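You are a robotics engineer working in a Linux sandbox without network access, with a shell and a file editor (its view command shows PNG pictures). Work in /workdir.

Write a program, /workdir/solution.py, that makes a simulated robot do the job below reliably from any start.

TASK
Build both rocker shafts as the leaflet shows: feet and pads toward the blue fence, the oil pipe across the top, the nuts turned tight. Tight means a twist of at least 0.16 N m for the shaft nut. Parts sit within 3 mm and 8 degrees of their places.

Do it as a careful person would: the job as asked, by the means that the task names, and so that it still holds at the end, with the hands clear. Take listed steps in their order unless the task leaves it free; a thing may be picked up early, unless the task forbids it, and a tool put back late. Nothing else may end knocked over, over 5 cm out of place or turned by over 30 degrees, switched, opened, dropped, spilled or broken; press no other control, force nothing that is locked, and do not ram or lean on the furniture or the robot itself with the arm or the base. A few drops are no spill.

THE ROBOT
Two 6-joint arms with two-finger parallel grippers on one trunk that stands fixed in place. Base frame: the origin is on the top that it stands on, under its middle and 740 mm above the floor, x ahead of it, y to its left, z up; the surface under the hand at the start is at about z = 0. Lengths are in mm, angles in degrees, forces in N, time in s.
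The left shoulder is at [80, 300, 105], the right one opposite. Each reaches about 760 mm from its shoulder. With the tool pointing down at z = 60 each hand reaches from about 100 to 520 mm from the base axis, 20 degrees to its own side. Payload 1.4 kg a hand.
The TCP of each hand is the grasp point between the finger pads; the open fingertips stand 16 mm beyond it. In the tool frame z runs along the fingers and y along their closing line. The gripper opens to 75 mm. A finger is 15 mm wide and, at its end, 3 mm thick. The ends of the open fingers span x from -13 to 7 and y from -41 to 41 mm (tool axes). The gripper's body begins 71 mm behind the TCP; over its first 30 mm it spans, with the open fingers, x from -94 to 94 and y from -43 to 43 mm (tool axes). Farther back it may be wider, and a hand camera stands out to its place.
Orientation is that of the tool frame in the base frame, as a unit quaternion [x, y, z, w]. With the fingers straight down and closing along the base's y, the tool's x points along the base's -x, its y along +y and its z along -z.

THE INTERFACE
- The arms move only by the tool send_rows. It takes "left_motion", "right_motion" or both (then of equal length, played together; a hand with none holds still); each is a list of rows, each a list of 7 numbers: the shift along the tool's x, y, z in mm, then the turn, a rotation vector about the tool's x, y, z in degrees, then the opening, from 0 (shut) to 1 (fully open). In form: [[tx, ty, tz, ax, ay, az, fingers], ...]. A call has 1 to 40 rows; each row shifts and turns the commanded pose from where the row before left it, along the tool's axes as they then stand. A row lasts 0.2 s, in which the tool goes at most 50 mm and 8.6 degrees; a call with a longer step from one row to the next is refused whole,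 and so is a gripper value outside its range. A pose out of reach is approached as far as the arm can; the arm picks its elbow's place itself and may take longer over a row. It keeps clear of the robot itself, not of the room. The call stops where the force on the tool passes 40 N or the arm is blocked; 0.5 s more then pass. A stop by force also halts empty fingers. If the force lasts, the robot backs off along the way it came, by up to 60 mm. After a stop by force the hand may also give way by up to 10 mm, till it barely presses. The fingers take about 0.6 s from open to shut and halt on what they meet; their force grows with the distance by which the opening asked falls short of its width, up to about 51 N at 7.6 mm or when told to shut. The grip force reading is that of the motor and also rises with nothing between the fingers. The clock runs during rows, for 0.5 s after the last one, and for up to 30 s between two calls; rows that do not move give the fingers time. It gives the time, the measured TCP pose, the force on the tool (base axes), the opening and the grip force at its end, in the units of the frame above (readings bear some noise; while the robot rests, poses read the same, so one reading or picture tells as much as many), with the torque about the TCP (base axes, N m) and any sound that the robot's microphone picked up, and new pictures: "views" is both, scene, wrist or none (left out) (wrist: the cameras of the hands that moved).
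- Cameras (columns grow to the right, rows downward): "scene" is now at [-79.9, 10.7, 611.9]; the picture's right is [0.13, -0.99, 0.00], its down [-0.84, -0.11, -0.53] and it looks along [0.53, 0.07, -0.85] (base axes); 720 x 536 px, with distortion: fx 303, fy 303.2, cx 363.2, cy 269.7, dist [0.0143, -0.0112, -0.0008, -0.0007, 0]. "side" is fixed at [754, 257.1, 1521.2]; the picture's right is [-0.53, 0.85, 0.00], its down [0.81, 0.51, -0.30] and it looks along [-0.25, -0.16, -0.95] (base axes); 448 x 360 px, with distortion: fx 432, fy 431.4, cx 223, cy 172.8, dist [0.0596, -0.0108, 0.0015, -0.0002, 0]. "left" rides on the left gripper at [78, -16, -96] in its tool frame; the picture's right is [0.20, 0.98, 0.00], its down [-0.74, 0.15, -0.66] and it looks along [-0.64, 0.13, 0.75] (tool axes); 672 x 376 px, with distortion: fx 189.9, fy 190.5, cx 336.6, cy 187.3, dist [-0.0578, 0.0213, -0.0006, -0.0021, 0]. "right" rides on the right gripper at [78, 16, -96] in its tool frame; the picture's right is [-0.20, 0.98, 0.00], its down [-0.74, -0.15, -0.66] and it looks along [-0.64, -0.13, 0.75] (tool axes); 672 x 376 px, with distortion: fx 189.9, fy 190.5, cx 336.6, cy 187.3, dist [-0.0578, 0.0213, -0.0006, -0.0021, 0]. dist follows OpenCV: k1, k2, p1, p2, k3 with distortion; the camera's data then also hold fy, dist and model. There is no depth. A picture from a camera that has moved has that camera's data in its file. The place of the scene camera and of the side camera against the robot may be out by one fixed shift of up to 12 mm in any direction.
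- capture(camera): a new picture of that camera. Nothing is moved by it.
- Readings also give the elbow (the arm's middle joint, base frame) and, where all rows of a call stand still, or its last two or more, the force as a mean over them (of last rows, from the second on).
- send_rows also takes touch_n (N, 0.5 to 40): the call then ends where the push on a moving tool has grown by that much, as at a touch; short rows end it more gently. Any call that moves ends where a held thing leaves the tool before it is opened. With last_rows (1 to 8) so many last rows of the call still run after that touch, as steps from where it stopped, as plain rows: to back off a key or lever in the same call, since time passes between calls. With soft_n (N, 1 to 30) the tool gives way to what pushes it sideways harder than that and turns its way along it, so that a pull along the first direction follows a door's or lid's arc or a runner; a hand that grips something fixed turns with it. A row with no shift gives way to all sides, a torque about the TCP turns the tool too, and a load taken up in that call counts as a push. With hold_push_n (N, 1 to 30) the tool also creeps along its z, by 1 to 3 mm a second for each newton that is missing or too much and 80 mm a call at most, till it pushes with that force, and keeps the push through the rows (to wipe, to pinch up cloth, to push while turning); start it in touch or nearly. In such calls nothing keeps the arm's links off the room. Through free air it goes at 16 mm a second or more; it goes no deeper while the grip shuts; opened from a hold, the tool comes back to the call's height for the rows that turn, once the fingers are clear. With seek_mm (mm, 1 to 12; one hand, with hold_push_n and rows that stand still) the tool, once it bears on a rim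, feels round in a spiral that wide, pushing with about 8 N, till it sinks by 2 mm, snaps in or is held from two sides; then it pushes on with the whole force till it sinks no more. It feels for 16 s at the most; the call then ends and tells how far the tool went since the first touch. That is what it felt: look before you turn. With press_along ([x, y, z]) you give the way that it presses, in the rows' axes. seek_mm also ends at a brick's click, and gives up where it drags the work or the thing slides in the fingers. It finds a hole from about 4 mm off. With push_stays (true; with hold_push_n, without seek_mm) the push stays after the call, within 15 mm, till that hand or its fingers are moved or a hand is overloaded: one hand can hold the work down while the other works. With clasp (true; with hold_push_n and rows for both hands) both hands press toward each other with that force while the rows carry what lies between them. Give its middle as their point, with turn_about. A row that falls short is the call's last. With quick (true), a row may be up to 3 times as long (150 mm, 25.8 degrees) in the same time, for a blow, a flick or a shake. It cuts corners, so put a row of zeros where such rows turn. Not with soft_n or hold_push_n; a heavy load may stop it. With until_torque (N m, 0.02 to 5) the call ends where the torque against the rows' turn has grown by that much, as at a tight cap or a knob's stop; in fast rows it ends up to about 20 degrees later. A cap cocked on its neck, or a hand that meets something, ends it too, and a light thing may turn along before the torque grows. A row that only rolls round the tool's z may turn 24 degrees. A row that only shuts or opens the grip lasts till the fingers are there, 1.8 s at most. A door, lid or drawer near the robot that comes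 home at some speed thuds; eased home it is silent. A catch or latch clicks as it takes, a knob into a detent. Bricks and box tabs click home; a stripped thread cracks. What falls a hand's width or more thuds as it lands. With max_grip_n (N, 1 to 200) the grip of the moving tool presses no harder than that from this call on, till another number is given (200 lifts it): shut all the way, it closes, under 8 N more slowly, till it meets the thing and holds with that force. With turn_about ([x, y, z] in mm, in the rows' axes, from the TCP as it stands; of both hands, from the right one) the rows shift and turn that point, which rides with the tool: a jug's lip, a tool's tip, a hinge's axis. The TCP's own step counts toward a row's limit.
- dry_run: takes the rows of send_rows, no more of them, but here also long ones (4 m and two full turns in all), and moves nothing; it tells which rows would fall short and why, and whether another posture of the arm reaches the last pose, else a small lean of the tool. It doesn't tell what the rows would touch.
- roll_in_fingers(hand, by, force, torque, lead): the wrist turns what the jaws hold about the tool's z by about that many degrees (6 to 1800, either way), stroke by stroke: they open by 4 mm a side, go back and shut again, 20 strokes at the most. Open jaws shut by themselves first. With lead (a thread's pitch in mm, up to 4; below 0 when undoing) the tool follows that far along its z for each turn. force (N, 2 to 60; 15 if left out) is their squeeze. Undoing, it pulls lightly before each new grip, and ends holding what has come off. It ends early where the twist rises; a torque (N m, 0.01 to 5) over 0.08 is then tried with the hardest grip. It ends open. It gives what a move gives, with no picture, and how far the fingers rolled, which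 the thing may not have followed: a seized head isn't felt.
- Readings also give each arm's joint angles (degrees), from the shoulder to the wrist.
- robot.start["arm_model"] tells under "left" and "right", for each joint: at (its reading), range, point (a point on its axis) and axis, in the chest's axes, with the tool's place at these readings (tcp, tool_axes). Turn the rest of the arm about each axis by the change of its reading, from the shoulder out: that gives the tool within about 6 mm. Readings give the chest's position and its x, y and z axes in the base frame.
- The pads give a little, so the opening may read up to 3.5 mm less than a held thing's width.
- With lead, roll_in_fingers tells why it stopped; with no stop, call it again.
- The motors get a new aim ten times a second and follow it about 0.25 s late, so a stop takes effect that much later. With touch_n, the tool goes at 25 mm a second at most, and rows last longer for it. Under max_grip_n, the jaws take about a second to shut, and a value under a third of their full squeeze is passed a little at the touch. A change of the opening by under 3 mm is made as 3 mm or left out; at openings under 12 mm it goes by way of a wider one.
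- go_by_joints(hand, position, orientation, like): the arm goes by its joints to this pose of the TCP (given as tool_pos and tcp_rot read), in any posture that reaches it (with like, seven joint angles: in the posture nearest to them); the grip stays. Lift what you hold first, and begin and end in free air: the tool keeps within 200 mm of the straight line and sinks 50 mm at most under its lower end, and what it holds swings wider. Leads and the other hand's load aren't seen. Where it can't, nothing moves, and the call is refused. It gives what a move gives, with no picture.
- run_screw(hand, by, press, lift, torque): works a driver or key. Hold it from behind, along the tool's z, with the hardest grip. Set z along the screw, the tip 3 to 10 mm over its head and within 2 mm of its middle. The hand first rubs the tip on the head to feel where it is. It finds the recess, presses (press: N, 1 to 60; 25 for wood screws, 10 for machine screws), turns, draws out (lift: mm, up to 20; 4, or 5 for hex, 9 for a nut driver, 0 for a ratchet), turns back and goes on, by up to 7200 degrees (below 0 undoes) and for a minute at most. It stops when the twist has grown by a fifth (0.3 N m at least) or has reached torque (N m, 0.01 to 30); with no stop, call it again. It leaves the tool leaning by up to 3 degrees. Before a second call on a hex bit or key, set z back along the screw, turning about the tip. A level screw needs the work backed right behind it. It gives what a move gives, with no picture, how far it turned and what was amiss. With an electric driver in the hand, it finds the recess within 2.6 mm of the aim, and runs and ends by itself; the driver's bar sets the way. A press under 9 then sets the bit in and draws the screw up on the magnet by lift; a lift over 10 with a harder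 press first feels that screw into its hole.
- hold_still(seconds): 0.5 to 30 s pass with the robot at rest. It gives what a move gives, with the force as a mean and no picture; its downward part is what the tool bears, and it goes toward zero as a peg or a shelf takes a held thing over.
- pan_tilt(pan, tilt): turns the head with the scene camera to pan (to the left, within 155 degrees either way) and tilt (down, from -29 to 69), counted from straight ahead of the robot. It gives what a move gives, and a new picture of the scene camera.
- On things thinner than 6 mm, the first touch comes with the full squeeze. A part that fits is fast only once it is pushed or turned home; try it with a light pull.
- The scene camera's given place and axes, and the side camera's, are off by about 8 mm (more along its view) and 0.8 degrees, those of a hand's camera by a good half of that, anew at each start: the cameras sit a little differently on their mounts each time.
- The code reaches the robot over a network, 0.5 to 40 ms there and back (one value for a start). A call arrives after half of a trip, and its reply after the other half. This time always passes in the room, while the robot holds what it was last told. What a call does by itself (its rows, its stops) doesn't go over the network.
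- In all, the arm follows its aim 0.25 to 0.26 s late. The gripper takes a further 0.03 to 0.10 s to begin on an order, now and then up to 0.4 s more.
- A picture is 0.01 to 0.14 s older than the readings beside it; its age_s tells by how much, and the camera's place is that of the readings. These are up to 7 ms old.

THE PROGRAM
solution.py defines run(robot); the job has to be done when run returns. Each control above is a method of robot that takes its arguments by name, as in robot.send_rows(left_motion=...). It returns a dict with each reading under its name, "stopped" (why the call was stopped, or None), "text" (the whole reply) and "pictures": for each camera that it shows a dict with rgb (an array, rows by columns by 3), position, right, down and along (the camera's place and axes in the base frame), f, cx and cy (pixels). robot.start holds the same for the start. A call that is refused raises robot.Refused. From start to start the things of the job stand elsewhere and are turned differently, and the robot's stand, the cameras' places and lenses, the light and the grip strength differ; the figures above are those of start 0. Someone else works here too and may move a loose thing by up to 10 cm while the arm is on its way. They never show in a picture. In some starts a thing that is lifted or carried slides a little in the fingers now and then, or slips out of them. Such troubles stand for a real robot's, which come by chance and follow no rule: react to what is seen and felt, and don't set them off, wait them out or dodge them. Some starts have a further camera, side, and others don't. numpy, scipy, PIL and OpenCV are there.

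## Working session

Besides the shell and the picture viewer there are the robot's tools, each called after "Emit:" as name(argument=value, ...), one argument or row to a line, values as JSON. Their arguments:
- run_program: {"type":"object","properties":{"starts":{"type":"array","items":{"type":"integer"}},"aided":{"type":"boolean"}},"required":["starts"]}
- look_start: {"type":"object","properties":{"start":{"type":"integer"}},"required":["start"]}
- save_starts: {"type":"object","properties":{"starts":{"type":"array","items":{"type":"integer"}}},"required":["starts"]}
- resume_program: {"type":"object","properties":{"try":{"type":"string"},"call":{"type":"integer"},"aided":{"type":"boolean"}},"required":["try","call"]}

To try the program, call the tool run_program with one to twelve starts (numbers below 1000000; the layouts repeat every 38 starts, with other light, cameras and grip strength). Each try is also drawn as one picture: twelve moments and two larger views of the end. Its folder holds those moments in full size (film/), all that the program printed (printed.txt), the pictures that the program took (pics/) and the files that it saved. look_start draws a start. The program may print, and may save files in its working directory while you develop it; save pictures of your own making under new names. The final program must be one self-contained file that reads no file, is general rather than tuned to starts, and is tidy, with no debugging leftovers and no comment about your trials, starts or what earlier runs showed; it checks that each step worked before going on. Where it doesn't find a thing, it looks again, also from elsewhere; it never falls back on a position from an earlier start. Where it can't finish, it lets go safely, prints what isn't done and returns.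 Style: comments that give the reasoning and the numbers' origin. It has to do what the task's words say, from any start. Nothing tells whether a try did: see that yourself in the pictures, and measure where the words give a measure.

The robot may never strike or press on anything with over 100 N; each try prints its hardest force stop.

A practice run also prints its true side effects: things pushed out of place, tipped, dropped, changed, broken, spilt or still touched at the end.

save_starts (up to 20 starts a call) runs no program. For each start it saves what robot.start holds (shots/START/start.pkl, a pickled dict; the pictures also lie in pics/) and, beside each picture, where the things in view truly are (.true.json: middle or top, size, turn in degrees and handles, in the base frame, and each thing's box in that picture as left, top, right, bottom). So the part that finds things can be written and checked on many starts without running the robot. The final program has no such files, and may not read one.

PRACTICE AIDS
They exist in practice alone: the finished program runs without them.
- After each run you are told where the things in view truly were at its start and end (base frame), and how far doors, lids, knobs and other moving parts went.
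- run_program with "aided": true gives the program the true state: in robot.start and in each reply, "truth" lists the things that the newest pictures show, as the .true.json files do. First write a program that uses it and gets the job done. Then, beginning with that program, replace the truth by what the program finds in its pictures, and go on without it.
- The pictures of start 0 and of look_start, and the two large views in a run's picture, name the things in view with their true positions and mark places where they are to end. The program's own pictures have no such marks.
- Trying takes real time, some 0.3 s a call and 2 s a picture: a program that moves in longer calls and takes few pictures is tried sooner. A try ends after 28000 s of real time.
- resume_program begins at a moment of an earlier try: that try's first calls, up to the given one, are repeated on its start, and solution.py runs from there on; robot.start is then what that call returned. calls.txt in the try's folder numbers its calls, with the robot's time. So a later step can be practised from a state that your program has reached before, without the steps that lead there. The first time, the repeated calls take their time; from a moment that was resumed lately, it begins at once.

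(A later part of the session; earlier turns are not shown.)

```bash
cd /workdir; cat src/i_moves.py
```

```text
# ----------------------------------------------------------------------------
# What a hand does with a part.
# ----------------------------------------------------------------------------
TIGHT = 0.16        # N m, as asked. The reading is a rough one: it has to show twice that, and more is tried
THREAD_PITCH = 1.75     # an M12 thread: the nut is 19 mm across its flats
NUT_HOME = 5.0      # a nut that stops higher than this over the pipe is merely stuck

# The bores have only half a millimetre of play, less than the arm can aim. So a part comes down
# tilted and a little off, is swept across till its low rim catches the shaft, which centres it,
# and is then righted. Columns: height over the shaft's rim, shift toward the hand, tilt (near
# side low), shift to the left, roll (left side low), swing about the shaft.
ROUND_ENTRY = [(3, 2.5, 7, 0, 0, 0), (-5, 2.5, 7, 0, 0, 0), (-7, -4, 7, 0, 0, 0), (-14, -2, 0, 0, 0, 0),
               (-20, 0, 0, 0, 0, 0)]
ENTRIES = {
    # The foot passes the fence by under a millimetre, so this sweep runs along the fence.
    PEDESTAL: [(6, 3, -1, 0, 0, 0), (-4, 3, -1, 0, 0, 0), (-6, 0, -1, 2, 4, 0), (-7, -2, 0, 2, 5, 0),
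               (-8, -2, 0, -4, 5, 0), (-14, -1, 0, -2, 0, 0), (-20, 0, 0, 0, 0, 0)],
    # The near eye goes on first, then the far one is swung across its stud.
    PIPE: [(3, 2, 4, 0, 0, 0), (-4, 2, 4, 0, 0, 0), (-5, -3, 4, 0, 0, 0), (-8, -1, 3, 0, 3, 1.2),
           (-11, 0, 0.5, 0, 3, 1.2), (-12, 0, 0, 0, 3, -1.2), (-15, 0, 0, 0, 0, -0.5), (-19, 0, 0, 0, 0, 0)],
    NUT: [(3, 2, 8, 0, 0, 0), (-4, 2, 8, 0, 0, 0), (-5, -3, 8, 0, 0, 0), (-8, -1.5, 0, 0, 0, 0),
          (-10, 0, 0, 0, 0, 0)]}
ROCKING = [(-5, 0), (0, 3), (4, 0), (0, -3), (0, 0)]    # tilt and roll


class Hand(Arm):
    """An arm with its load: kind is the part that it holds, hold the tool's pose in that part's frame."""

    def __init__(self, robot, hand):
        super().__init__(robot, hand)
        self.kind, self.hold, self.width = None, None, 0.0
        self.source, self.first_hold = None, None       # where the load lay, and how it was taken

    @property
    def part(self):
        return self.tool @ inv(self.hold)

    def load_balls(self):
        return None if self.kind is None else carried(inv(self.hold), self.kind.balls)

    def grips(self):
        """The pads give a little, so the opening reads up to 3.5 mm under the part's width."""
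        return self.width - 5 < self.gap < self.width + 3.5

    def see_load(self, view, spread, blockers=()):
        """Correct the hold by a picture. The pads leave the part free along and about the heading's
        level and upright axes only, and a loose fit would lock on the wrong rim; hence the spreads."""
        kind = self.kind
        middle = flat(0, 0, kind.middle, heading_of(self.hold))
        # The top of a short upright tube is seen too flat to tell its tilt; it hangs straight anyway.
        give, tilts = (0.3, (0,)) if kind in (SLEEVE, NUT) else (1.5, (-20, -10, 0, 10, 20))
        roll = 3 if kind is PIPE else 0.3       # a round bar can also roll between them

        def fit_from(sunk, tilt, spread):
            camera = inv(self.hold @ self.mount) @ middle @ nudge((0, 0, -sunk, 0, tilt, 0))
            return Fit(view, kind.shape, lambda x: camera @ nudge(x) @ inv(middle),
                       np.multiply(spread, [1, 0.3, 1.5, roll, give, 2]), blockers)

        fit = fit_from(0, 0, spread).search(((1.5, 1000, 0.8),)).refine(CLOSE_WIDTHS)
        # It may have slid in the fingers; that has to be plain to be believed.
        depth = kind.discs[:, 3].max() - lowest(self.hold, FINGERS)
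        loose = max((fit_from(sunk, tilt, 1.5).refine(CLOSE_WIDTHS[:3]) for sunk in np.arange(-2.5, depth + 3, 2.5)
                     for tilt in tilts), key=Fit.evidence).refine(CLOSE_WIDTHS[2:])
        note("  load", fit.x, fit.support, fit.evidence(), "slid", six(inv(fit.frame_of(fit.x) @ middle) @ loose.frame_of(loose.x) @ middle), loose.support, loose.evidence(), fit=fit)
        if loose.evidence() > 1.2 * fit.evidence() + 1.5:
            fit = loose
        if fit.support < 0.45:
            raise Trouble("the %s doesn't sit in the fingers as it should" % kind.name)
        self.hold = inv(self.mount @ fit.frame_of(fit.x))
        # Held by its last few millimetres, or far from the planned lean, it had better be taken anew.
        if (lowest(self.hold, FINGERS) > lowest(self.first_hold, FINGERS) + 7
                or lean_of(self.hold @ inv(self.first_hold)) > 12):
            raise Trouble("the %s has slid in the fingers" % kind.name)

    def reach_for(self, part, tool_at, gap, room):
        """Bring the open fingers round a loose part, to tool_at(its pose); gives that pose. The part
        is looked at twice on the way, as it may have been moved."""
        kind, frame = part.kind, part.frame
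        upright = lean_of(frame) < 1
        if gap < self.opening:      # there may be no room for wider fingers, either here or there
            self.grip(gap)
        self.go_to(hover(tool_at(frame)), room)
        if gap > self.opening:
            self.grip(gap)
        for near in (False, True):
            view = self.look()
            spread, turned = (1.5, 2) if near else (6, 12 if kind is NUT else 6)
            fit = self.sight(view, kind.shape, frame, (spread, spread, turned if kind.period or not upright else 1e-3),
                             search=CLOSE_SEARCH if near else ((3, 3000, 1.2), (1.5, 1500, 0.4)))
            # From near by, the top is seen too flat to tell its colour.
            doubt = upright and not near and colour_doubt(
                Part(kind, view.frame @ fit.frame_of(fit.x), part.trust), view, against_bench(view))
            note("  see", kind.name, fit.x, fit.support, "colour", doubt, fit=fit)
            if fit.support < (FOUND if upright and not near else 0.4) or doubt > 0.35:
                raise Trouble("the %s isn't where it was" % kind.name)
            frame = self.learn(fit)
            target = tool_at(frame)
            if not near:
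                self.glide(hover(target, 24), hover(target, 2))
            if self.tool[2, 3] > target[2, 3] + (7 if near else 16):
                raise Trouble("the fingers met something beside the %s" % kind.name)
            self.settle(target, 1.5 if self.tool[2, 3] > target[2, 3] - 1 else 1.0)
        note("  grasp off", six(inv(target) @ self.tool))
        return frame

    def pick_up(self, kind, hold, width=None):
        """Shut the fingers and lift; with no width, any that they meet will do."""
        self.grip(0)
        note("  gap", self.gap)
        self.hold, self.width = hold, width or max(self.gap + 1, 8)
        if not self.grips():
            raise Trouble("the fingers missed the %s" % kind.name)
        self.kind, self.source, self.first_hold = kind, self.part, hold
        self.glide(shifted(self.tool, (0, 0, 12)), hover(self.tool), slack=15)

    def take(self, part, turn_by, hold, room):
        frame = self.reach_for(Part(part.kind, part.frame @ flat(0, 0, 0, turn_by), part.trust), hold.at,
                               min(FULL_GAP, hold.width + SPARE), room)
        # The closing fingers push the part to the middle between them.
        grasp = inv(frame) @ self.tool
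        self.pick_up(part.kind, grasp @ pose(at=(0, (inv(grasp) @ hold.middle)[1], 0)), hold.width)
        self.see_load(self.look(), 1.5)

    def shift(self, part, pinches, k, goal, room):
        """Move a part on the bench by a rough hold; gives the pose in which it should lie then."""
        frame = self.reach_for(part, lambda frame: frame @ pinches.tools[k], pinches.gaps[k], room)
        off = (inv(frame @ pinches.tools[k]) @ self.tool)[:3, 3]    # closing takes out only what is across
        self.pick_up(part.kind, pinches.held[k] @ pose(at=off * (1, 0, 1)))
        return self.set_down(goal, room, pinches.gaps[k] - self.width)

    def drag(self, part, tool, way, room):
        """Drag a part over the bench with the shut fingers; gives the pose in which it should lie then."""
        frame = self.reach_for(part, lambda frame: frame @ tool, 0, room)
        # The arm is soft: aiming 20 mm too low makes a push of a few newtons.
        pressed = shifted(self.tool, (0, 0, -20))
        self.glide(pressed, shifted(pressed, way), stride=5)
        note("  dragged", self.tool[:3, 3] - pressed[:3, 3], self.force)
        self.rest_command()
        self.glide(shifted(self.tool, (0, 0, 15)), hover(self.tool), slack=15)
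        return shifted(frame, 0.8 * way)

    def let_go(self, spare):
        """The arm is eased first: opened under load, it would spring on against the work."""
        self.rest_command()
        self.kind = None
        self.grip(min(FULL_GAP, self.width + spare))

    def set_down(self, frame, room, spare=SPARE):
        """Put the load down; gives its pose as it is let go."""
        target = frame @ self.hold
        # Let go leaning by 20 degrees, any part still falls upright.
        self.go_to(hover(target), room, self.load_balls(), 20)
        self.glide(hover(target, 24), shifted(target, (0, 0, 7)), slack=20)
        if frame is self.source:    # that may be on the rack, whose ridges are only 10 mm wide
            self.settle(shifted(target, (0, 0, 5)), 1.0)
        self.glide(shifted(target, (0, 0, -3)), stride=5, slack=20)
        lies = self.part
        note("  set down", six(inv(frame) @ lies))
        if lies[2, 3] > frame[2, 3] + 12 and frame is not self.source:
            raise Trouble("something is in the way on the bench")
        self.let_go(spare)
        self.glide(hover(self.tool), stride=12, slack=30)
        return lies

    def aim(self, work):
        """One picture gives the load's place in the hand and the hand's place at the fixture."""
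        view = self.look()
        self.see_load(view, 1, work.blockers(self.part))
        work.sight(self, view)

    def thread(self, work, seat, drop, room):
        """Put the load on its shaft or stud, lower it to drop over its seat and let it go."""
        kind = self.kind
        on_stud = kind in (PIPE, NUT)
        rim = STUD_TOP if on_stud else SHOULDER_Z
        heading = heading_of(inv(work.fixture) @ seat @ self.hold)
        x = (inv(work.fixture) @ seat)[0, 3]
        if kind is PIPE:
            heading = 180 * round(heading / 180)
            x = SHAFT_X[heading != 0]
        axis = work.fixture @ flat(x, 0, 0, 90 if kind is PEDESTAL else heading)
        level = shifted(seat, (0, 0, -seat[2, 3]))

        def at(z, back=0, tilt=0, side=0, roll=0, swing=0):
            return (axis @ pose(turn(2, swing) @ turn(1, -tilt) @ turn(0, -roll), (-back, side, z))
                    @ inv(axis) @ level @ self.hold)

        def height():
            return self.part[2, 3]

        self.go_to(at(OVER_STUD, 0, 3), room, self.load_balls())
        self.aim(work)
        ready = (STUD_TOP + 5, 1.5, 3) if on_stud else (SHOULDER_Z + 12, 1.5, 2)
        lead = np.zeros(3)      # against a drift on the way down: the bore clears the stud by only 4 mm
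        for _ in range(4):
            self.settle(shifted(at(STUD_TOP + 8, 0, 3), lead), 1.5)
            if on_stud:
                break
            self.glide(shifted(at(STUD_TOP - 6, 0, 2), lead), at(*ready), stride=6)
            if height() < STUD_TOP - 6:
                break
            note("  on stud", six(inv(level) @ self.part))
            lead += (level - self.part)[:3, 3] * (0.5, 0.5, 0)
            self.glide(shifted(at(STUD_TOP + 8, 0, 3), lead))
        else:
            raise Trouble("the %s didn't go over the stud" % kind.name)
        entry = np.array(ENTRIES.get(kind, ROUND_ENTRY), float) + (rim, 0, 0, 0, 0, 0)
        # Should it miss, the next tries go a little to either side.
        for back, side in ((0, 0), (0, 0), (0, 1.5), (0, -1.5), (1.5, 0), (-1.5, 0)):
            self.aim(work)
            self.settle(at(*ready, side), 1.0)
            self.glide(*[at(*step) for step in entry + (0, back, 0, side, 0, 0)], stride=4)
            note("  entry", six(inv(level) @ self.part), self.force)
            if not on_stud and rim - 12 < height() < rim - 3:     # it is on, but cocked: rock it free
                self.glide(*[at(rim - 18, 0, tilt, 0, roll) for tilt, roll in ROCKING], stride=8)
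                note("  rocked", six(inv(level) @ self.part), self.force)
            if height() < rim - (9 if kind.period in (180, 360) else 3.5):
                break
            self.glide(at(rim + 4), at(*ready), stride=6)
        else:
            raise Trouble("the %s doesn't go on" % kind.name)
        last = seat[2, 3] + drop
        if kind is not NUT:
            for z in np.linspace(height(), last, int(max(0, height() - last) / 30) + 2)[1:]:
                self.glide(at(z))
                note("  down", z, six(inv(level) @ self.part), self.force)
                if height() > z + 8:
                    break       # the hand holds it against the shaft; let go, it slides freely
        self.let_go(LET_GO)
        self.glide(above(at(last), OVER_STUD - last), stride=14, slack=15)

    def push(self, work, stand_off, start, tool, gap, airspace):
        """Push a part on its shaft with the fingertips, from the pose start to a little beyond tool."""
        way = tool[:3, 3] - start[:3, 3]
        self.grip(PASSING_GAP)
        self.go_to(stand_off, airspace)
        work.sight(self, self.look())
        self.glide(start)
        self.settle(start, 1.2)
        self.grip(gap)
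        self.glide(shifted(tool, 4 * way / norm(way)), stride=4)
        note("  push", 180 - lean_of(tool), six(inv(tool) @ self.tool), self.force)
        self.glide(start, stand_off)

    def see_nut(self, work, frame, spread):
        """The pose of a nut on its stud, from about this one; spread is that of its height."""
        off = work.measure(self, Part(NUT, frame), spread, 0.35)    # the fingers hide much of it
        if off is None:
            raise Trouble("the nut isn't on its stud")
        return frame @ flat(0, 0, *off[2:])

    def tighten(self, work, seat, hold, headings, room):
        """Run a nut down in strokes and turn it tight. Gives the twist.

        The wrist can't point straight down at this height, so the whole hand swings round the stud.
        """
        start, end = headings
        self.width, friction = hold.width, 0.15

        def at(z, heading):
            return seat @ flat(0, 0, z - seat[2, 3], heading) @ hold.tool

        def heading():
            return wrap(heading_of(inv(seat) @ self.tool) - 90) + 90

        def swing(z, to, **options):
            return self.glide(*[at(z, h) for h in np.linspace(
                heading(), to, int(abs(to - heading()) / 10) + 2)[1:]], **options)

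        def close_on(z, to):
            swing(z, to, stride=45)
            self.settle(at(z, to), 2, 2)
            self.grip(0)
            if not self.grips():
                raise Trouble("the fingers missed the nut")

        self.grip(hold.width + NUT_SPARE)
        self.go_to(at(OVER_STUD, start), room)
        nut = self.see_nut(work, shifted(seat, (0, 0, 8)), 5)
        self.glide(at(nut[2, 3], start))
        for stroke in range(70):
            # A free nut is turned square by the closing fingers, so any heading will do for it.
            close_on(nut[2, 3], start)
            met = swing(nut[2, 3] - 1.5, end, stride=45, until_torque=0.22)
            note("  stroke", stroke, heading(), self.torque, met, self.gap)
            friction = friction if met else self.torque[2]
            self.let_go(NUT_SPARE)
            nut = shifted(nut, (0, 0, -THREAD_PITCH * (start - heading()) / 360))
            if met or stroke % 4 == 0:
                nut = self.see_nut(work, nut, 2)
            if not met or nut[2, 3] > seat[2, 3] + NUT_HOME:
                continue
            # That stop lets the arm spring back, which may loosen the nut. So the last bit is done
            # slowly, from a fresh grip on the flats, and the arm is only eased after it.
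            close_on(nut[2, 3], start + 10 - (start + 10 - yaw_of(inv(seat) @ nut)) % 60)
            twist = 0.0
            for by in (2, 3.5, 5, 6.5, 8, 10, 12):
                swing(nut[2, 3], max(heading() - by, end - 10), stride=6)
                twist = max(twist, self.torque[2] - friction)
                note("  tight", by, heading(), self.torque, self.gap)
                if twist > 2.5 * TIGHT:
                    break
            self.let_go(NUT_SPARE)
            if twist > 2 * TIGHT:
                self.glide(at(OVER_STUD, heading()), stride=12)
                return twist
        raise Trouble("the nut doesn't come home")
```

```bash
cd /workdir; sed -n 1,290p src/j_job.py
```

```text
# ----------------------------------------------------------------------------
# The job.
# ----------------------------------------------------------------------------
# The leaflet's steps, each for the IN and the EX shaft.
LAYERS = [(PEDESTAL, PEDESTAL), (WASHER, WASHER), (INLET, EXHAUST), (SLEEVE, SLEEVE),
          (INLET, EXHAUST), (WASHER, WASHER), (PEDESTAL, PEDESTAL), (PIPE,), (NUT, NUT)]
STEPS = [(kind, shaft) for layer in LAYERS for shaft, kind in enumerate(layer)]
ASKEW = 4.0         # a rocker that is turned by more is set true; 8 degrees are allowed
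GOOD = 13.0         # a mark from which a part is taken straight to its shaft; the best is 25
SHIFT_COST = 12.0   # what shifting it first takes off the mark
POOR = 4.0          # a mark under which it is rather dragged
TRIES = 10
first = itemgetter(0)


class Work:
    """The fixture, and the parts that are on it so far."""

    def __init__(self, fixture):
        self.fixture, self.fitted, self.tops = fixture, [], [SEAT_Z, SEAT_Z]

    def seat(self, kind, shaft):
        return self.fixture @ flat(0 if kind is PIPE else SHAFT_X[shaft], 0, self.tops[shaft])

    def needs(self, kind):
        return sum(k is kind for k, _ in STEPS[len(self.fitted):])

    def add(self, part, shaft):
        self.fitted.append(part)
        for k in (0, 1) if part.kind is PIPE else (shaft,):
            self.tops[k] += part.kind.height

    def blocks(self):
        return (fixture_blocks(self.fixture) + [b for x in SHAFT_X for b in shaft_blocks(self.fixture, x)]
                + [b for part in self.fitted for b in part.kind.blocks(part.frame)])

    def blockers(self, frame=np.eye(4), without=None):
        """The fitted parts and, last, the fixture, with their poses in this frame."""
        return [(shape, inv(frame) @ at) for shape, at in
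                [(part.kind.shape, part.frame) for part in self.fitted if part is not without]
                + [(fixture_shape(), self.fixture)]]

    def sight(self, arm, view, search=((2, 800, 1.0),)):
        """Correct the arm by the fixture's edges in a picture of its camera; tells whether it could."""
        blockers = self.blockers(self.fixture)[:-1]
        if arm.kind is not None:
            blockers.append((arm.kind.shape, inv(self.fixture) @ arm.part))
        fit = arm.sight(view, fixture_shape(self.tops), self.fixture, blockers=blockers, search=search)
        note("  fixture", fit.x[:6], fit.support, fit.count, fit=fit)
        good = fit.support > FOUND + 0.05 and fit.count > 40
        if good:
            arm.learn(fit)
        return good

    def measure(self, arm, part, spread=1.0, least=FOUND):
        """How far a part is off its seat (x, y, z, yaw), or None if a picture doesn't show it there."""
        view, kind = arm.look(), part.kind
        self.sight(arm, view)
        camera, blockers = inv(view.frame) @ part.frame, self.blockers(part.frame, part)
        fit = Fit(view, kind.shape, lambda x: camera @ flat(*np.moveaxis(x, -1, 0)),
                  [0.6, 0.6, spread, 25 if kind is NUT else 9 if kind in ROCKERS else 1], blockers)
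        fit.search(((1.5, 3000, 1.0),)).refine(CLOSE_WIDTHS)
        # The edges of a thin washer are much like those of the part under it; its brass isn't.
        doubt = colour_doubt(Part(kind, part.frame @ flat(*fit.x)), view, against_bench(view),
                             in_sight(inv(camera)[:3, 3], kind.face, blockers))
        note("  seated", kind.name, part.frame[2, 3], fit.x, fit.support, fit.count, "colour", doubt, fit=fit)
        return fit.x if fit.support > least and (kind is not WASHER or doubt < 0.2) else None


class Job:
    def __init__(self, robot):
        self.robot = robot
        self.arms = {hand: Hand(robot, hand) for hand in SIDE}
        self.work, self.bench, self.busy, self.head_error = None, None, None, np.eye(4)
        self.workers = []       # the arms that know where they truly are
        self.setbacks = []
        self.lost_at = {}       # for each kind that has given trouble: where the part was last known
        self.last_place = None  # the same for the part in work

    def room(self, without=None):
        """What is there to keep clear of."""
        loose = [b for part in self.bench.parts if part is not without for b in part.kind.blocks(part.frame)]
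        rack = [] if without is not None and without.on_rack else self.bench.rack
        return Room(self.work.blocks() + loose + rack, self.bench.big, self.setbacks)

    def airspace(self):
        """The room for travelling: loose parts may have been moved, so all the bench is kept clear of."""
        return Room(self.work.blocks() + [post(0, 0, 2000, 28)], self.bench.big)

    def use(self, arm):
        """One arm works at a time, and the other is parked."""
        if self.busy not in (None, arm):
            self.busy.travel(PARKING[self.busy.hand], self.airspace(), self.busy.load_balls())
        if arm not in (None, self.busy):
            arm.command = None      # a stop of the other arm may have reset it
        self.busy = arm
        return arm

    # Looking round.
    def head_view(self, pan, tilt):
        return self.without_arms(View(self.robot.pan_tilt(pan=pan, tilt=tilt)["pictures"]["scene"]))

    def without_arms(self, view, own=None):
        """The view with the robot masked; own is the arm that carries the camera."""
        view.cover_blocks(TRUNK[1:])
        for arm in self.arms.values():
            if arm is own:
                view.cover_balls(arm.balls()[len(body_balls(arm.hand)):])
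            else:
                view.cover_balls(arm.balls() + (0, 0, 0, 8))
                view.cover(place(inv(view.frame) @ arm.tool, finger_balls(arm.gap + 20)[:, :3]))
        return view

    def head_views(self):
        """The whole bench: its sides with the arms raised ahead, its middle with the arms parked."""
        self.use(None)
        for arm in self.arms.values():
            arm.command = None
            arm.go_through([np.r_[arm.q[0], RAISED[1:]], RAISED])
        sides = [self.head_view(pan, 55) for pan in (60, -60)]
        for arm in self.arms.values():
            arm.command = None
            arm.go_through([np.r_[PARKING[arm.hand][0], RAISED[1:]], PARKING[arm.hand]])
        return [self.head_view(pan, tilt) for pan, tilt in ((0, 55), (30, 50), (-30, 50))] + sides

    def overlook(self, views):
        self.bench.unseen[:] = 1
        for view in views:
            view.frame = view.frame @ self.head_error
            view.cover_blocks(self.work.blocks())
            self.bench.map_things(view)
        for view in views:
            self.bench.take_in(view, 4.0)

    def take_in(self, arm, view):
        view.cover_blocks(self.work.blocks())
        self.bench.take_in(self.without_arms(view, arm), 2.8)

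    def prepare(self):
        """Find the fixture, learn where the arms truly are, and find the parts."""
        support = 0.0
        # As they stand at first, the upper arms hide other parts of the bench than later.
        sides = [self.head_view(pan, 55) for pan in (60, -60)]
        for _ in range(2):
            views = self.head_views() + sides
            for view in views:
                if support < 0.6:
                    found = find_fixture(view)
                    note("find", found[0], found[1][:2, 3] if found[0] else "")
                    if found[0] > support:
                        support, fixture, self.head_error = found
            if support > 0.4:
                break
        else:
            raise Trouble("the fixture isn't in sight")
        self.work, self.bench = Work(fixture), Bench(fixture)
        self.overlook(views)
        for arm in self.arms.values():
            try:
                self.persist(self.calibrate, arm)
                self.workers.append(arm)
            except TROUBLES as trouble:
                print("The %s arm isn't used, as %s." % (arm.hand, trouble))
        if not self.workers:
            raise Trouble("neither arm can be used")
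        self.persist(self.survey)
        self.bench.note_rack(yaw_of(fixture))

    def persist(self, task, *arguments):
        """Looking round does no harm, so after any trouble it is simply begun again."""
        for _ in range(3):
            try:
                return task(*arguments)
            except TROUBLES as trouble:
                print("Trying again, as %s." % trouble)
                note("TROUBLE", trouble)
                self.recover()
        task(*arguments)

    def calibrate(self, arm):
        """Look at the fixture from five postures, each time that in which the arm is least sure."""
        points = place(self.work.fixture, np.array([(x, y, z) for x in (-110, 0, 100)
                                                    for y, z in ((-40, 17), (27, 145), (27, 17), (-12, 90))], float))
        postures, quality = lookouts(arm, self.airspace(), points, 5, np.ones(12), self.work.blockers(), 45)
        shown = (quality > 0).sum(1)
        postures, good = list(postures[shown >= min(8, np.sort(shown)[-10:].min())]), 0
        note("calibrate", arm.hand, len(postures))
        for _ in range(min(9, len(postures))):
            marks = ([np.trace(arm.chain.doubt(q)[:3, :3]) for q in postures] if good else
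                     -norm((postures - np.median(postures, 0)) * JOINT_TRAVEL, axis=1))
            self.use(arm).travel(postures.pop(np.argmax(marks)), self.airspace())
            view = arm.look()
            good += self.work.sight(arm, view, ((3, 1000, 1.2), (1.5, 600, 0.4)) if good else (
                (6, 4000, 1.2), (4, 2000, 0.5), (2.5, 1500, 0.25), (1.5, 1000, 0.1)))
            if good > 2:
                self.take_in(arm, view)
            if good == 5:
                return
        if not good:
            raise Trouble("the %s hand's camera doesn't find the fixture" % arm.hand)

    def turn_camera_on(self, points, sizes, weights, blockers, move=False):
        """Bring a hand camera to where it shows most of these balls, with move to a new point of
        view; gives that arm."""
        best = (-1.0, None, None)
        for arm in sorted(self.workers, key=lambda arm: arm is not self.busy):
            postures, quality = lookouts(arm, self.airspace(), points, sizes, weights, blockers)
            # Short ways are preferred, and so is the arm that is out already.
            ways = norm((postures - arm.q) * JOINT_TRAVEL, axis=1)
            marks = quality @ weights * (1 if arm is self.busy else 0.7) / (1 + ways / 3000 + 0.15 * (ways > 0))
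            eyes = (arm.chain.tool(postures) @ arm.mount)[:, :3, 3]
            marks[norm(eyes - eyes[0], axis=1) < 90] *= not move
            if marks.max() > best[0]:
                best = (marks.max(), arm, postures[marks.argmax()])
            if best[0] > 0.75 * weights.sum():
                break
        _, arm, posture = best
        note("lookout", arm.hand, best[0] / weights.sum(), norm((posture - arm.q) * JOINT_TRAVEL))
        if (posture != arm.q).any():
            self.use(arm).travel(posture, self.airspace())
        if arm.opening < FULL_GAP:
            self.use(arm).grip(FULL_GAP)
        return arm

    def survey(self, kind=None):
        """Look round with the hands till the parts that are still needed, or those of one kind, are
        known for sure."""
        bench = self.bench
        needed = {k: self.work.needs(k) for k in KINDS}
        cells = BENCH[::4, ::4].reshape(-1, 3) + (0, 0, 10)
        cells = cells[(block_gaps(self.work.blocks() + TRUNK, np.c_[cells, 0 * cells[:, 0]]) > 5)
                      & bench.has_room(cells) & (cells[:, 0] > 20)
                      & (np.min([norm(cells - b, axis=1) for b in BASE.values()], 0) < 800)]
        for _ in range(14):
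            seen = Counter(part.kind for part in bench.parts)
            sure = Counter(part.kind for part in bench.parts if part.trust >= 1)
            open_kinds = [k for k in ([kind] if kind else KINDS) if sure[k] != needed[k]]
            doubtful = [part for part in bench.parts if part.trust < 1 or sure[part.kind] > needed[part.kind]]
            note("survey", [(k.name[:3], seen[k], sure[k], needed[k]) for k in open_kinds])
            if not open_kinds:
                break
            discs = np.vstack([np.zeros((0, 3))] + [part.outline() for part in doubtful])
            odd = bench.odd_cells(self.work.blocks()) + (0, 0, 10)
            points = np.vstack([cells, odd, np.c_[discs[:, :2], np.full(len(discs), 15)]])
            # Missing parts are sought near the work first. A doubtful part counts like 60 such cells,
            # and so does an odd patch of a rocker's size.
            near = 1 / (1 + (norm(cells - self.work.fixture[:3, 3], axis=1) / 480) ** 6)
            missing = any(seen[k] < needed[k] for k in open_kinds)
            weights = np.r_[near * (1.5 if missing else 0.05), np.full(len(odd), 4 if missing else 1),
                            [(60 if part.kind in open_kinds else 10) * min(part.trust, 1) ** 3 / len(part.kind.discs)
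                             for part in doubtful for _ in part.kind.discs]]
            weights = weights * bench.look_up(bench.unseen, points)
            sizes = np.r_[np.full(len(cells), 20), np.full(len(odd), 30), discs[:, 2] + 10]
            arm = self.turn_camera_on(points, sizes, weights, self.work.blockers(), True)
            view = arm.look()
            self.work.sight(arm, view)
            self.take_in(arm, view)

    def examine(self, kind, spots):
        """Look closely from two sides for a part that lies in any way at one of these spots."""
        points = np.vstack([np.c_[circle(x, y, 0.7 * kind.radius, 6), np.full(6, z + 12)] for x, y, z in spots])
        views = []
        for move in (False, True):
            arm = self.turn_camera_on(points, 18, np.ones(len(points)), self.work.blockers(), move)
            views.append(self.without_arms(arm.look(), arm))
            self.work.sight(arm, views[-1])
        # Known parts are masked; but where a kind is one too many, that may be the fallen part.
        known = [part for part in self.bench.parts if part.trust >= LIKELY]
        known = [b for part in known if self.bench.count(part.kind) <= self.work.needs(part.kind)
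                 for b in part.kind.blocks(part.frame)]
        evidence, part = find_fallen([view.without(known) for view in views], kind, spots, self.work)
        note("examine", kind.name, spots[0], evidence, *([] if part is None else ["at", part.frame[:3, 3], "lean", lean_of(part.frame), "yaw", yaw_of(part.frame), np.array(part.features) * 10]), parts=(views[1], [] if part is None else [part]))
        for view in views:
            self.bench.take_in(view.without(self.work.blocks()), 2.8)
        # A piece of another part may look like it, but then that one explains more.
        if part is not None and all(fit_twice(views, other.kind, other.frame, ())[0] < evidence + 2
                                    for other in self.bench.parts if other.kind is not kind and other.overlaps(part)):
            self.bench.parts = without_doubles([part] + self.bench.parts)

    def hiding_places(self, kind):
        """Where a fallen part may be: near where it was lost, on the fixture's plate, anywhere."""
        known = self.work.blocks()
        for reach in (250, 2000):
            for _ in range(5):
                spot = self.bench.stray(known, self.lost_at[kind], reach, kind.radius)
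                if spot is not None:
                    known.append(post(*spot[:2], 15 + kind.radius / 2, 9))
                    yield [spot]
```

```bash
cd /workdir; sed -n 290,540p src/j_job.py
```

```text
                    yield [spot]
            if reach < 2000:
                for side in (-1, 1):
                    yield place(self.work.fixture, np.array([(side * x, -10, PLATE[5]) for x in (20, 65, 110)]))
                self.survey(kind)

    def seek(self, kind):
        """Look for a part that is lacking; tells whether all of its kind are there then."""
        def complete():
            return self.bench.count(kind) >= self.work.needs(kind)

        for spots in () if complete() else self.hiding_places(kind):
            if not complete():
                self.examine(kind, spots)
            if complete():
                break
        return complete()

    # Planning.
    def free_spots(self, kind, without, count):
        """Poses on the bench with room all round for a part of this kind."""
        spots = np.c_[draw.uniform(120, 520, 2000), draw.uniform(-450, 450, 2000), np.zeros(2000),
                      np.full(2000, (norm(kind.discs[:, :2], axis=1) + kind.discs[:, 2]).max())]
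        gaps = self.room(without).gaps(spots, bench=False)
        spots = spots[(gaps > 22) & self.bench.is_bare(spots)][:count]
        return flat(*spots[:, :3].T, draw.uniform(0, 360, len(spots)))

    def plan_fit(self, part, seat, shaft):
        """The best way to take a part straight to its seat; shaft holds each arm's shaft_marks.

        Gives a mark, the arm, the turn that it takes the part by, the hold, the pose on the shaft and
        the drop.
        """
        kind, ways = part.kind, [(-np.inf,)]
        for arm, (fits, drops) in shaft.items() if lean_of(part.frame) < 1 else ():
            marks = bench_marks(arm.chain, self.room(part), kind, part.frame[None], fits.max(0))[0]
            if part.on_rack:
                # The rack runs along the fence; closing aslant would pinch it.
                marks[np.abs(wrap(kind.turns + yaw_of(inv(seat) @ part.frame), 90)) > 18] = -np.inf
            mark, k = best_of(marks.max(0) + fits.max(0) + (arm is self.busy))
            i = fits[:, k].argmax()
            ways.append((mark, arm, kind.turns[marks[:, k].argmax()], kind.holds[k],
                         seat @ flat(0, 0, 0, list(kind.seatings)[i]), drops[i, k]))
        return max(ways, key=first)

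    def plan_shift(self, part, shaft):
        """The best way to move a part to where it can be taken well: a mark, the arm, the pinches,
        the number of the one to use, and the goal."""
        kind, room, pinches = part.kind, self.room(part), Pinches(part)
        spots = self.free_spots(kind, part, 150 if len(kind.turns) < 3 else 40)
        onward = np.max([(bench_marks(arm.chain, room, kind, spots, fits.max(0)) + fits.max(0)).max((1, 2))
                         for arm, (fits, _) in shaft.items()], 0)
        best = np.argsort(-onward)[:30]
        # Failing those, it goes to a halfway stop.
        for goals in ((spots[best], onward[best]), (spots, ease(room, spots[:, :3, 3]))):
            mark, k, goal, arm = max([(*best_shift(arm.chain, room, part, pinches, *goals), arm) for arm in shaft],
                                     key=first)
            if np.isfinite(mark):
                break
        return mark - SHIFT_COST, arm, pinches, k, goal

    def plan_drag(self, part):
        """The same for dragging it: a mark, the arm, the tool's pose on the part, and the way."""
        mark, tool, way, arm = max([(*best_drag(arm.chain, self.room(part), part), arm)
                                    for arm in self.workers], key=first)
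        # It doesn't right a part that has tipped over, so for that it is the last resort.
        return min(mark / 4, POOR) - lean_of(part.frame), arm, tool, way

    # Doing.
    def candidates(self, kind):
        """The parts of this kind that can be trusted most."""
        if not 0 < self.bench.count(kind, 1) <= self.work.needs(kind):
            self.survey(kind)
        parts = [part for part in self.bench.parts if part.kind is kind]
        if not parts:
            raise Trouble("no %s is in sight" % kind.name)
        # One that has tipped over may be in the way, so it comes first.
        return ([part for part in parts if lean_of(part.frame) >= 1]
                or [part for part in parts if part.trust >= min(1, max(other.trust for other in parts))])

    def put_on(self, kind, seat):
        """Bring a part to its shaft, by way of a better place on the bench where that is needed."""
        for _ in range(8):
            parts = self.candidates(kind)
            shaft = {arm: shaft_marks(arm.chain, self.room(), kind, seat) for arm in self.workers}
            ideal = max(fits.max() for fits, _ in shaft.values())
            if not np.isfinite(ideal):
                raise Trouble("the seat of the %s can't be reached" % kind.name)
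            shaft = {arm: (fits - ideal, drops) for arm, (fits, drops) in shaft.items()}
            ways = [(*self.plan_fit(part, seat, shaft), part, None) for part in parts]
            note("plan", kind.name, [round(w[0]) if np.isfinite(w[0]) else None for w in ways])
            if max(ways, key=first)[0] < GOOD:
                ways += [(*self.plan_shift(part, shaft), part, Hand.shift) for part in parts]
            if max(ways, key=first)[0] < POOR:
                ways += [(*self.plan_drag(part), part, Hand.drag) for part in parts]
            mark, *way, part, move = max(ways, key=first)
            self.last_place = part.frame[:3, 3]
            if not np.isfinite(mark):
                part.trust -= 0.5   # it may be something else; if not, other draws may find a hold
                raise Trouble("no %s can be reached" % kind.name)
            self.bench.parts.remove(part)
            if kind in self.lost_at and part.trust < EXAMINED:
                # It may be one that has fallen, and look upright though it lies on its back.
                self.examine(kind, [self.last_place])
                for other in self.bench.parts:
                    if other.kind is kind and other.overlaps(part):
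                        other.trust = EXAMINED
                continue
            if move is None:
                arm, turn_by, hold, goal, drop = way
                note("  chosen", mark, arm.hand, part.frame[:2, 3], "pitch", hold.pitch, "heading", heading_of(hold.tool), "to", goal[:2, 3], yaw_of(goal), "drop", drop)
                self.use(arm).take(part, turn_by, hold, self.airspace())
                self.last_place = seat[:3, 3]
                return arm.thread(self.work, goal, drop, self.airspace())
            arm, *way = way
            note("  shift", mark, arm.hand, part.frame[:2, 3], "lean", lean_of(part.frame), *(["tool", (part.frame @ way[0].tools[way[1]])[2, :3].round(2), "at", way[0].tools[way[1]][:3, 3], "skew", six(way[0].tools[way[1]] @ inv(way[0].held[way[1]]))[3:], "gap", way[0].gaps[way[1]], "to", way[2][:3, 3], "lean", lean_of(way[2])] if move is Hand.shift else ["DRAG", (part.frame @ way[0])[2, :3].round(2), way[0][:3, 3], way[1]]))
            self.last_place = place(move(self.use(arm), part, *way, self.airspace()), kind.centre[None])[0] * (1, 1, 0)
            self.examine(kind, [self.last_place])
        raise Trouble("the %s can't be got into a good grip" % kind.name)

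    def inspect(self, part):
        """How far a part is off its seat, or None if it isn't there from two points of view."""
        kind = part.kind
        if kind is NUT:     # it may be anywhere on its thread
            part = Part(NUT, shifted(part.frame, (0, 0, 8)))
        rims = kind.shape.points[(kind.shape.radii == 0) & (kind.shape.points[:, 2] > kind.height / 2)]
        # A rocker's turn shows in its ends.
        weights = 1 + (kind in ROCKERS) * np.abs(rims[:, 0]) / 10
        for move in (False, True):
            arm = self.turn_camera_on(place(part.frame, rims), 4, weights, self.work.blockers(without=part), move)
            # Deep in a stack, a part lies in the shade and shows fewer of its edges.
            off = self.work.measure(arm, part, 5 if kind is NUT else 1, 0.4 if part in self.work.fitted else FOUND)
            # The pipe need only be well on its studs, as the nuts draw it down.
            if off is not None and (kind is NUT or abs(off[2]) < (4.5 if kind is PIPE else 2.5)):
                return off
        return None

    def push(self, tools, starts, gap):
        """Push a part on its shaft, in the best of these ways."""
        def marks(arm):
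            return np.min([[comfort(arm.chain, self.room(), at, max(gap, 30))
                            for at in (starts, off) + (tools,) * (gap < PASSING_GAP)] for off in offs], 1)

        offs = stand_offs(starts)
        mark, i, k, arm = max(((*best_of(marks(arm) + 3 * (arm is self.busy) - np.c_[[0, 4, 8]]), arm)
                               for arm in self.workers), key=first)
        if not np.isfinite(mark):
            raise Trouble("the fingers can't get at the shaft")
        self.use(arm).push(self.work, offs[i, k], starts[k], tools[k], gap, self.airspace())

    def bring_home(self, part):
        """A part that slides down its shaft may cock and hang there. Gives how far off its seat it ends."""
        off = self.inspect(part)
        for along in (0, -6, 6) if part.kind not in (PIPE, NUT) else ():
            if off is None:
                self.push(*pressing(part.frame, part.kind, along))
                off = self.inspect(part)
        if off is None:
            raise Trouble("the %s isn't on its seat" % part.kind.name)
        return off

    def set_true(self, part, off):
        """A rocker is free on its shaft and may turn as it slides down. Tells whether it ends true."""
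        for _ in range(4):
            try:
                off = self.inspect(part) if off is None else off
                if off is None or abs(off[3]) <= ASKEW:
                    break
                self.push(*squaring(part.frame))
                off = self.inspect(part)
            except TROUBLES as trouble:
                note("TROUBLE", trouble)
                self.recover()
        return off is not None and abs(off[3]) < 7

    def tighten(self, seat):
        ways = {arm: widest_swing(arm.chain, self.room(), seat) for arm in self.workers}
        arm = max(ways, key=lambda arm: ways[arm][0])
        note("  swing", arm.hand, ways[arm][0], ways[arm][1].pitch, ways[arm][2])
        twist = self.use(arm).tighten(self.work, seat, *ways[arm][1:], self.airspace())
        print("A nut is tight, at %.2f N m." % twist)

    def recover(self):
        """Get the hand clear and empty; what it still holds goes back to where it lay."""
        arm = self.busy
        if arm is None:
            return
        if arm.bound_for is not None:
            self.setbacks.append((arm.hand, arm.chain.tool(arm.bound_for)))
        if arm.kind is not None:
            self.last_place = (arm.source if arm.grips() else arm.part)[:3, 3]
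        if arm.kind is None or not arm.grips():
            if arm.opening == 0:    # a stop may have come just as the fingers shut on a part
                arm.width = max(arm.width, arm.gap)
            arm.let_go(max(LET_GO, arm.opening - arm.width))
        arm.back_out()
        if arm.kind is not None:
            arm.set_down(arm.source, self.airspace())

    def step(self, kind, shaft):
        """One step of the leaflet. After any trouble the bench is looked at anew."""
        part, on = Part(kind, self.work.seat(kind, shaft)), False
        self.last_place = part.frame[:3, 3] + (100, 0, 0)
        for tries in range(TRIES):
            try:
                if tries:
                    self.recover()
                    self.lost_at[kind] = self.last_place * (1, 1, 0)
                    self.overlook(self.head_views())
                    # What was let go at the shaft and lies nowhere else, hangs on it.
                    on = norm((self.last_place - part.frame[:3, 3])[:2]) < 20
                    if not on or self.inspect(part) is None:
                        on &= not self.seek(kind)
                if not on:
                    self.put_on(kind, part.frame)
                off = self.bring_home(part)
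                if kind is NUT:
                    self.tighten(part.frame)
                break
            except TROUBLES as trouble:
                print("Trying again, as %s." % trouble)
                note("TROUBLE", trouble)
        else:
            raise Trouble("the %s couldn't be fitted" % kind.name)
        self.work.add(part, shaft)
        if kind in ROCKERS:     # now, as the parts over it will be in the way
            self.set_true(part, off)

    def check_rockers(self):
        """Set all the rockers true; gives those that aren't."""
        return [part for part in self.work.fitted if part.kind in ROCKERS and not self.set_true(part, None)]


def run(robot):
    job = Job(robot)
    try:
        job.prepare()
        for kind, shaft in STEPS:
            if (kind, shaft) == (NUT, 0):
                job.check_rockers()     # while nothing clamps them
            job.step(kind, shaft)
        for part in job.check_rockers():
            print("Not done: an %s couldn't be set true." % part.kind.name)
    except TROUBLES as trouble:
        left = STEPS[len(job.work.fitted) if job.work else 0:]
        print("Stopped, as %s. Not fitted: %s." % (trouble, ", ".join(kind.name for kind, _ in left)))
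    try:
        job.recover()
        job.use(None)
    except TROUBLES as trouble:
        print("The arm isn't parked, as %s." % trouble)
```

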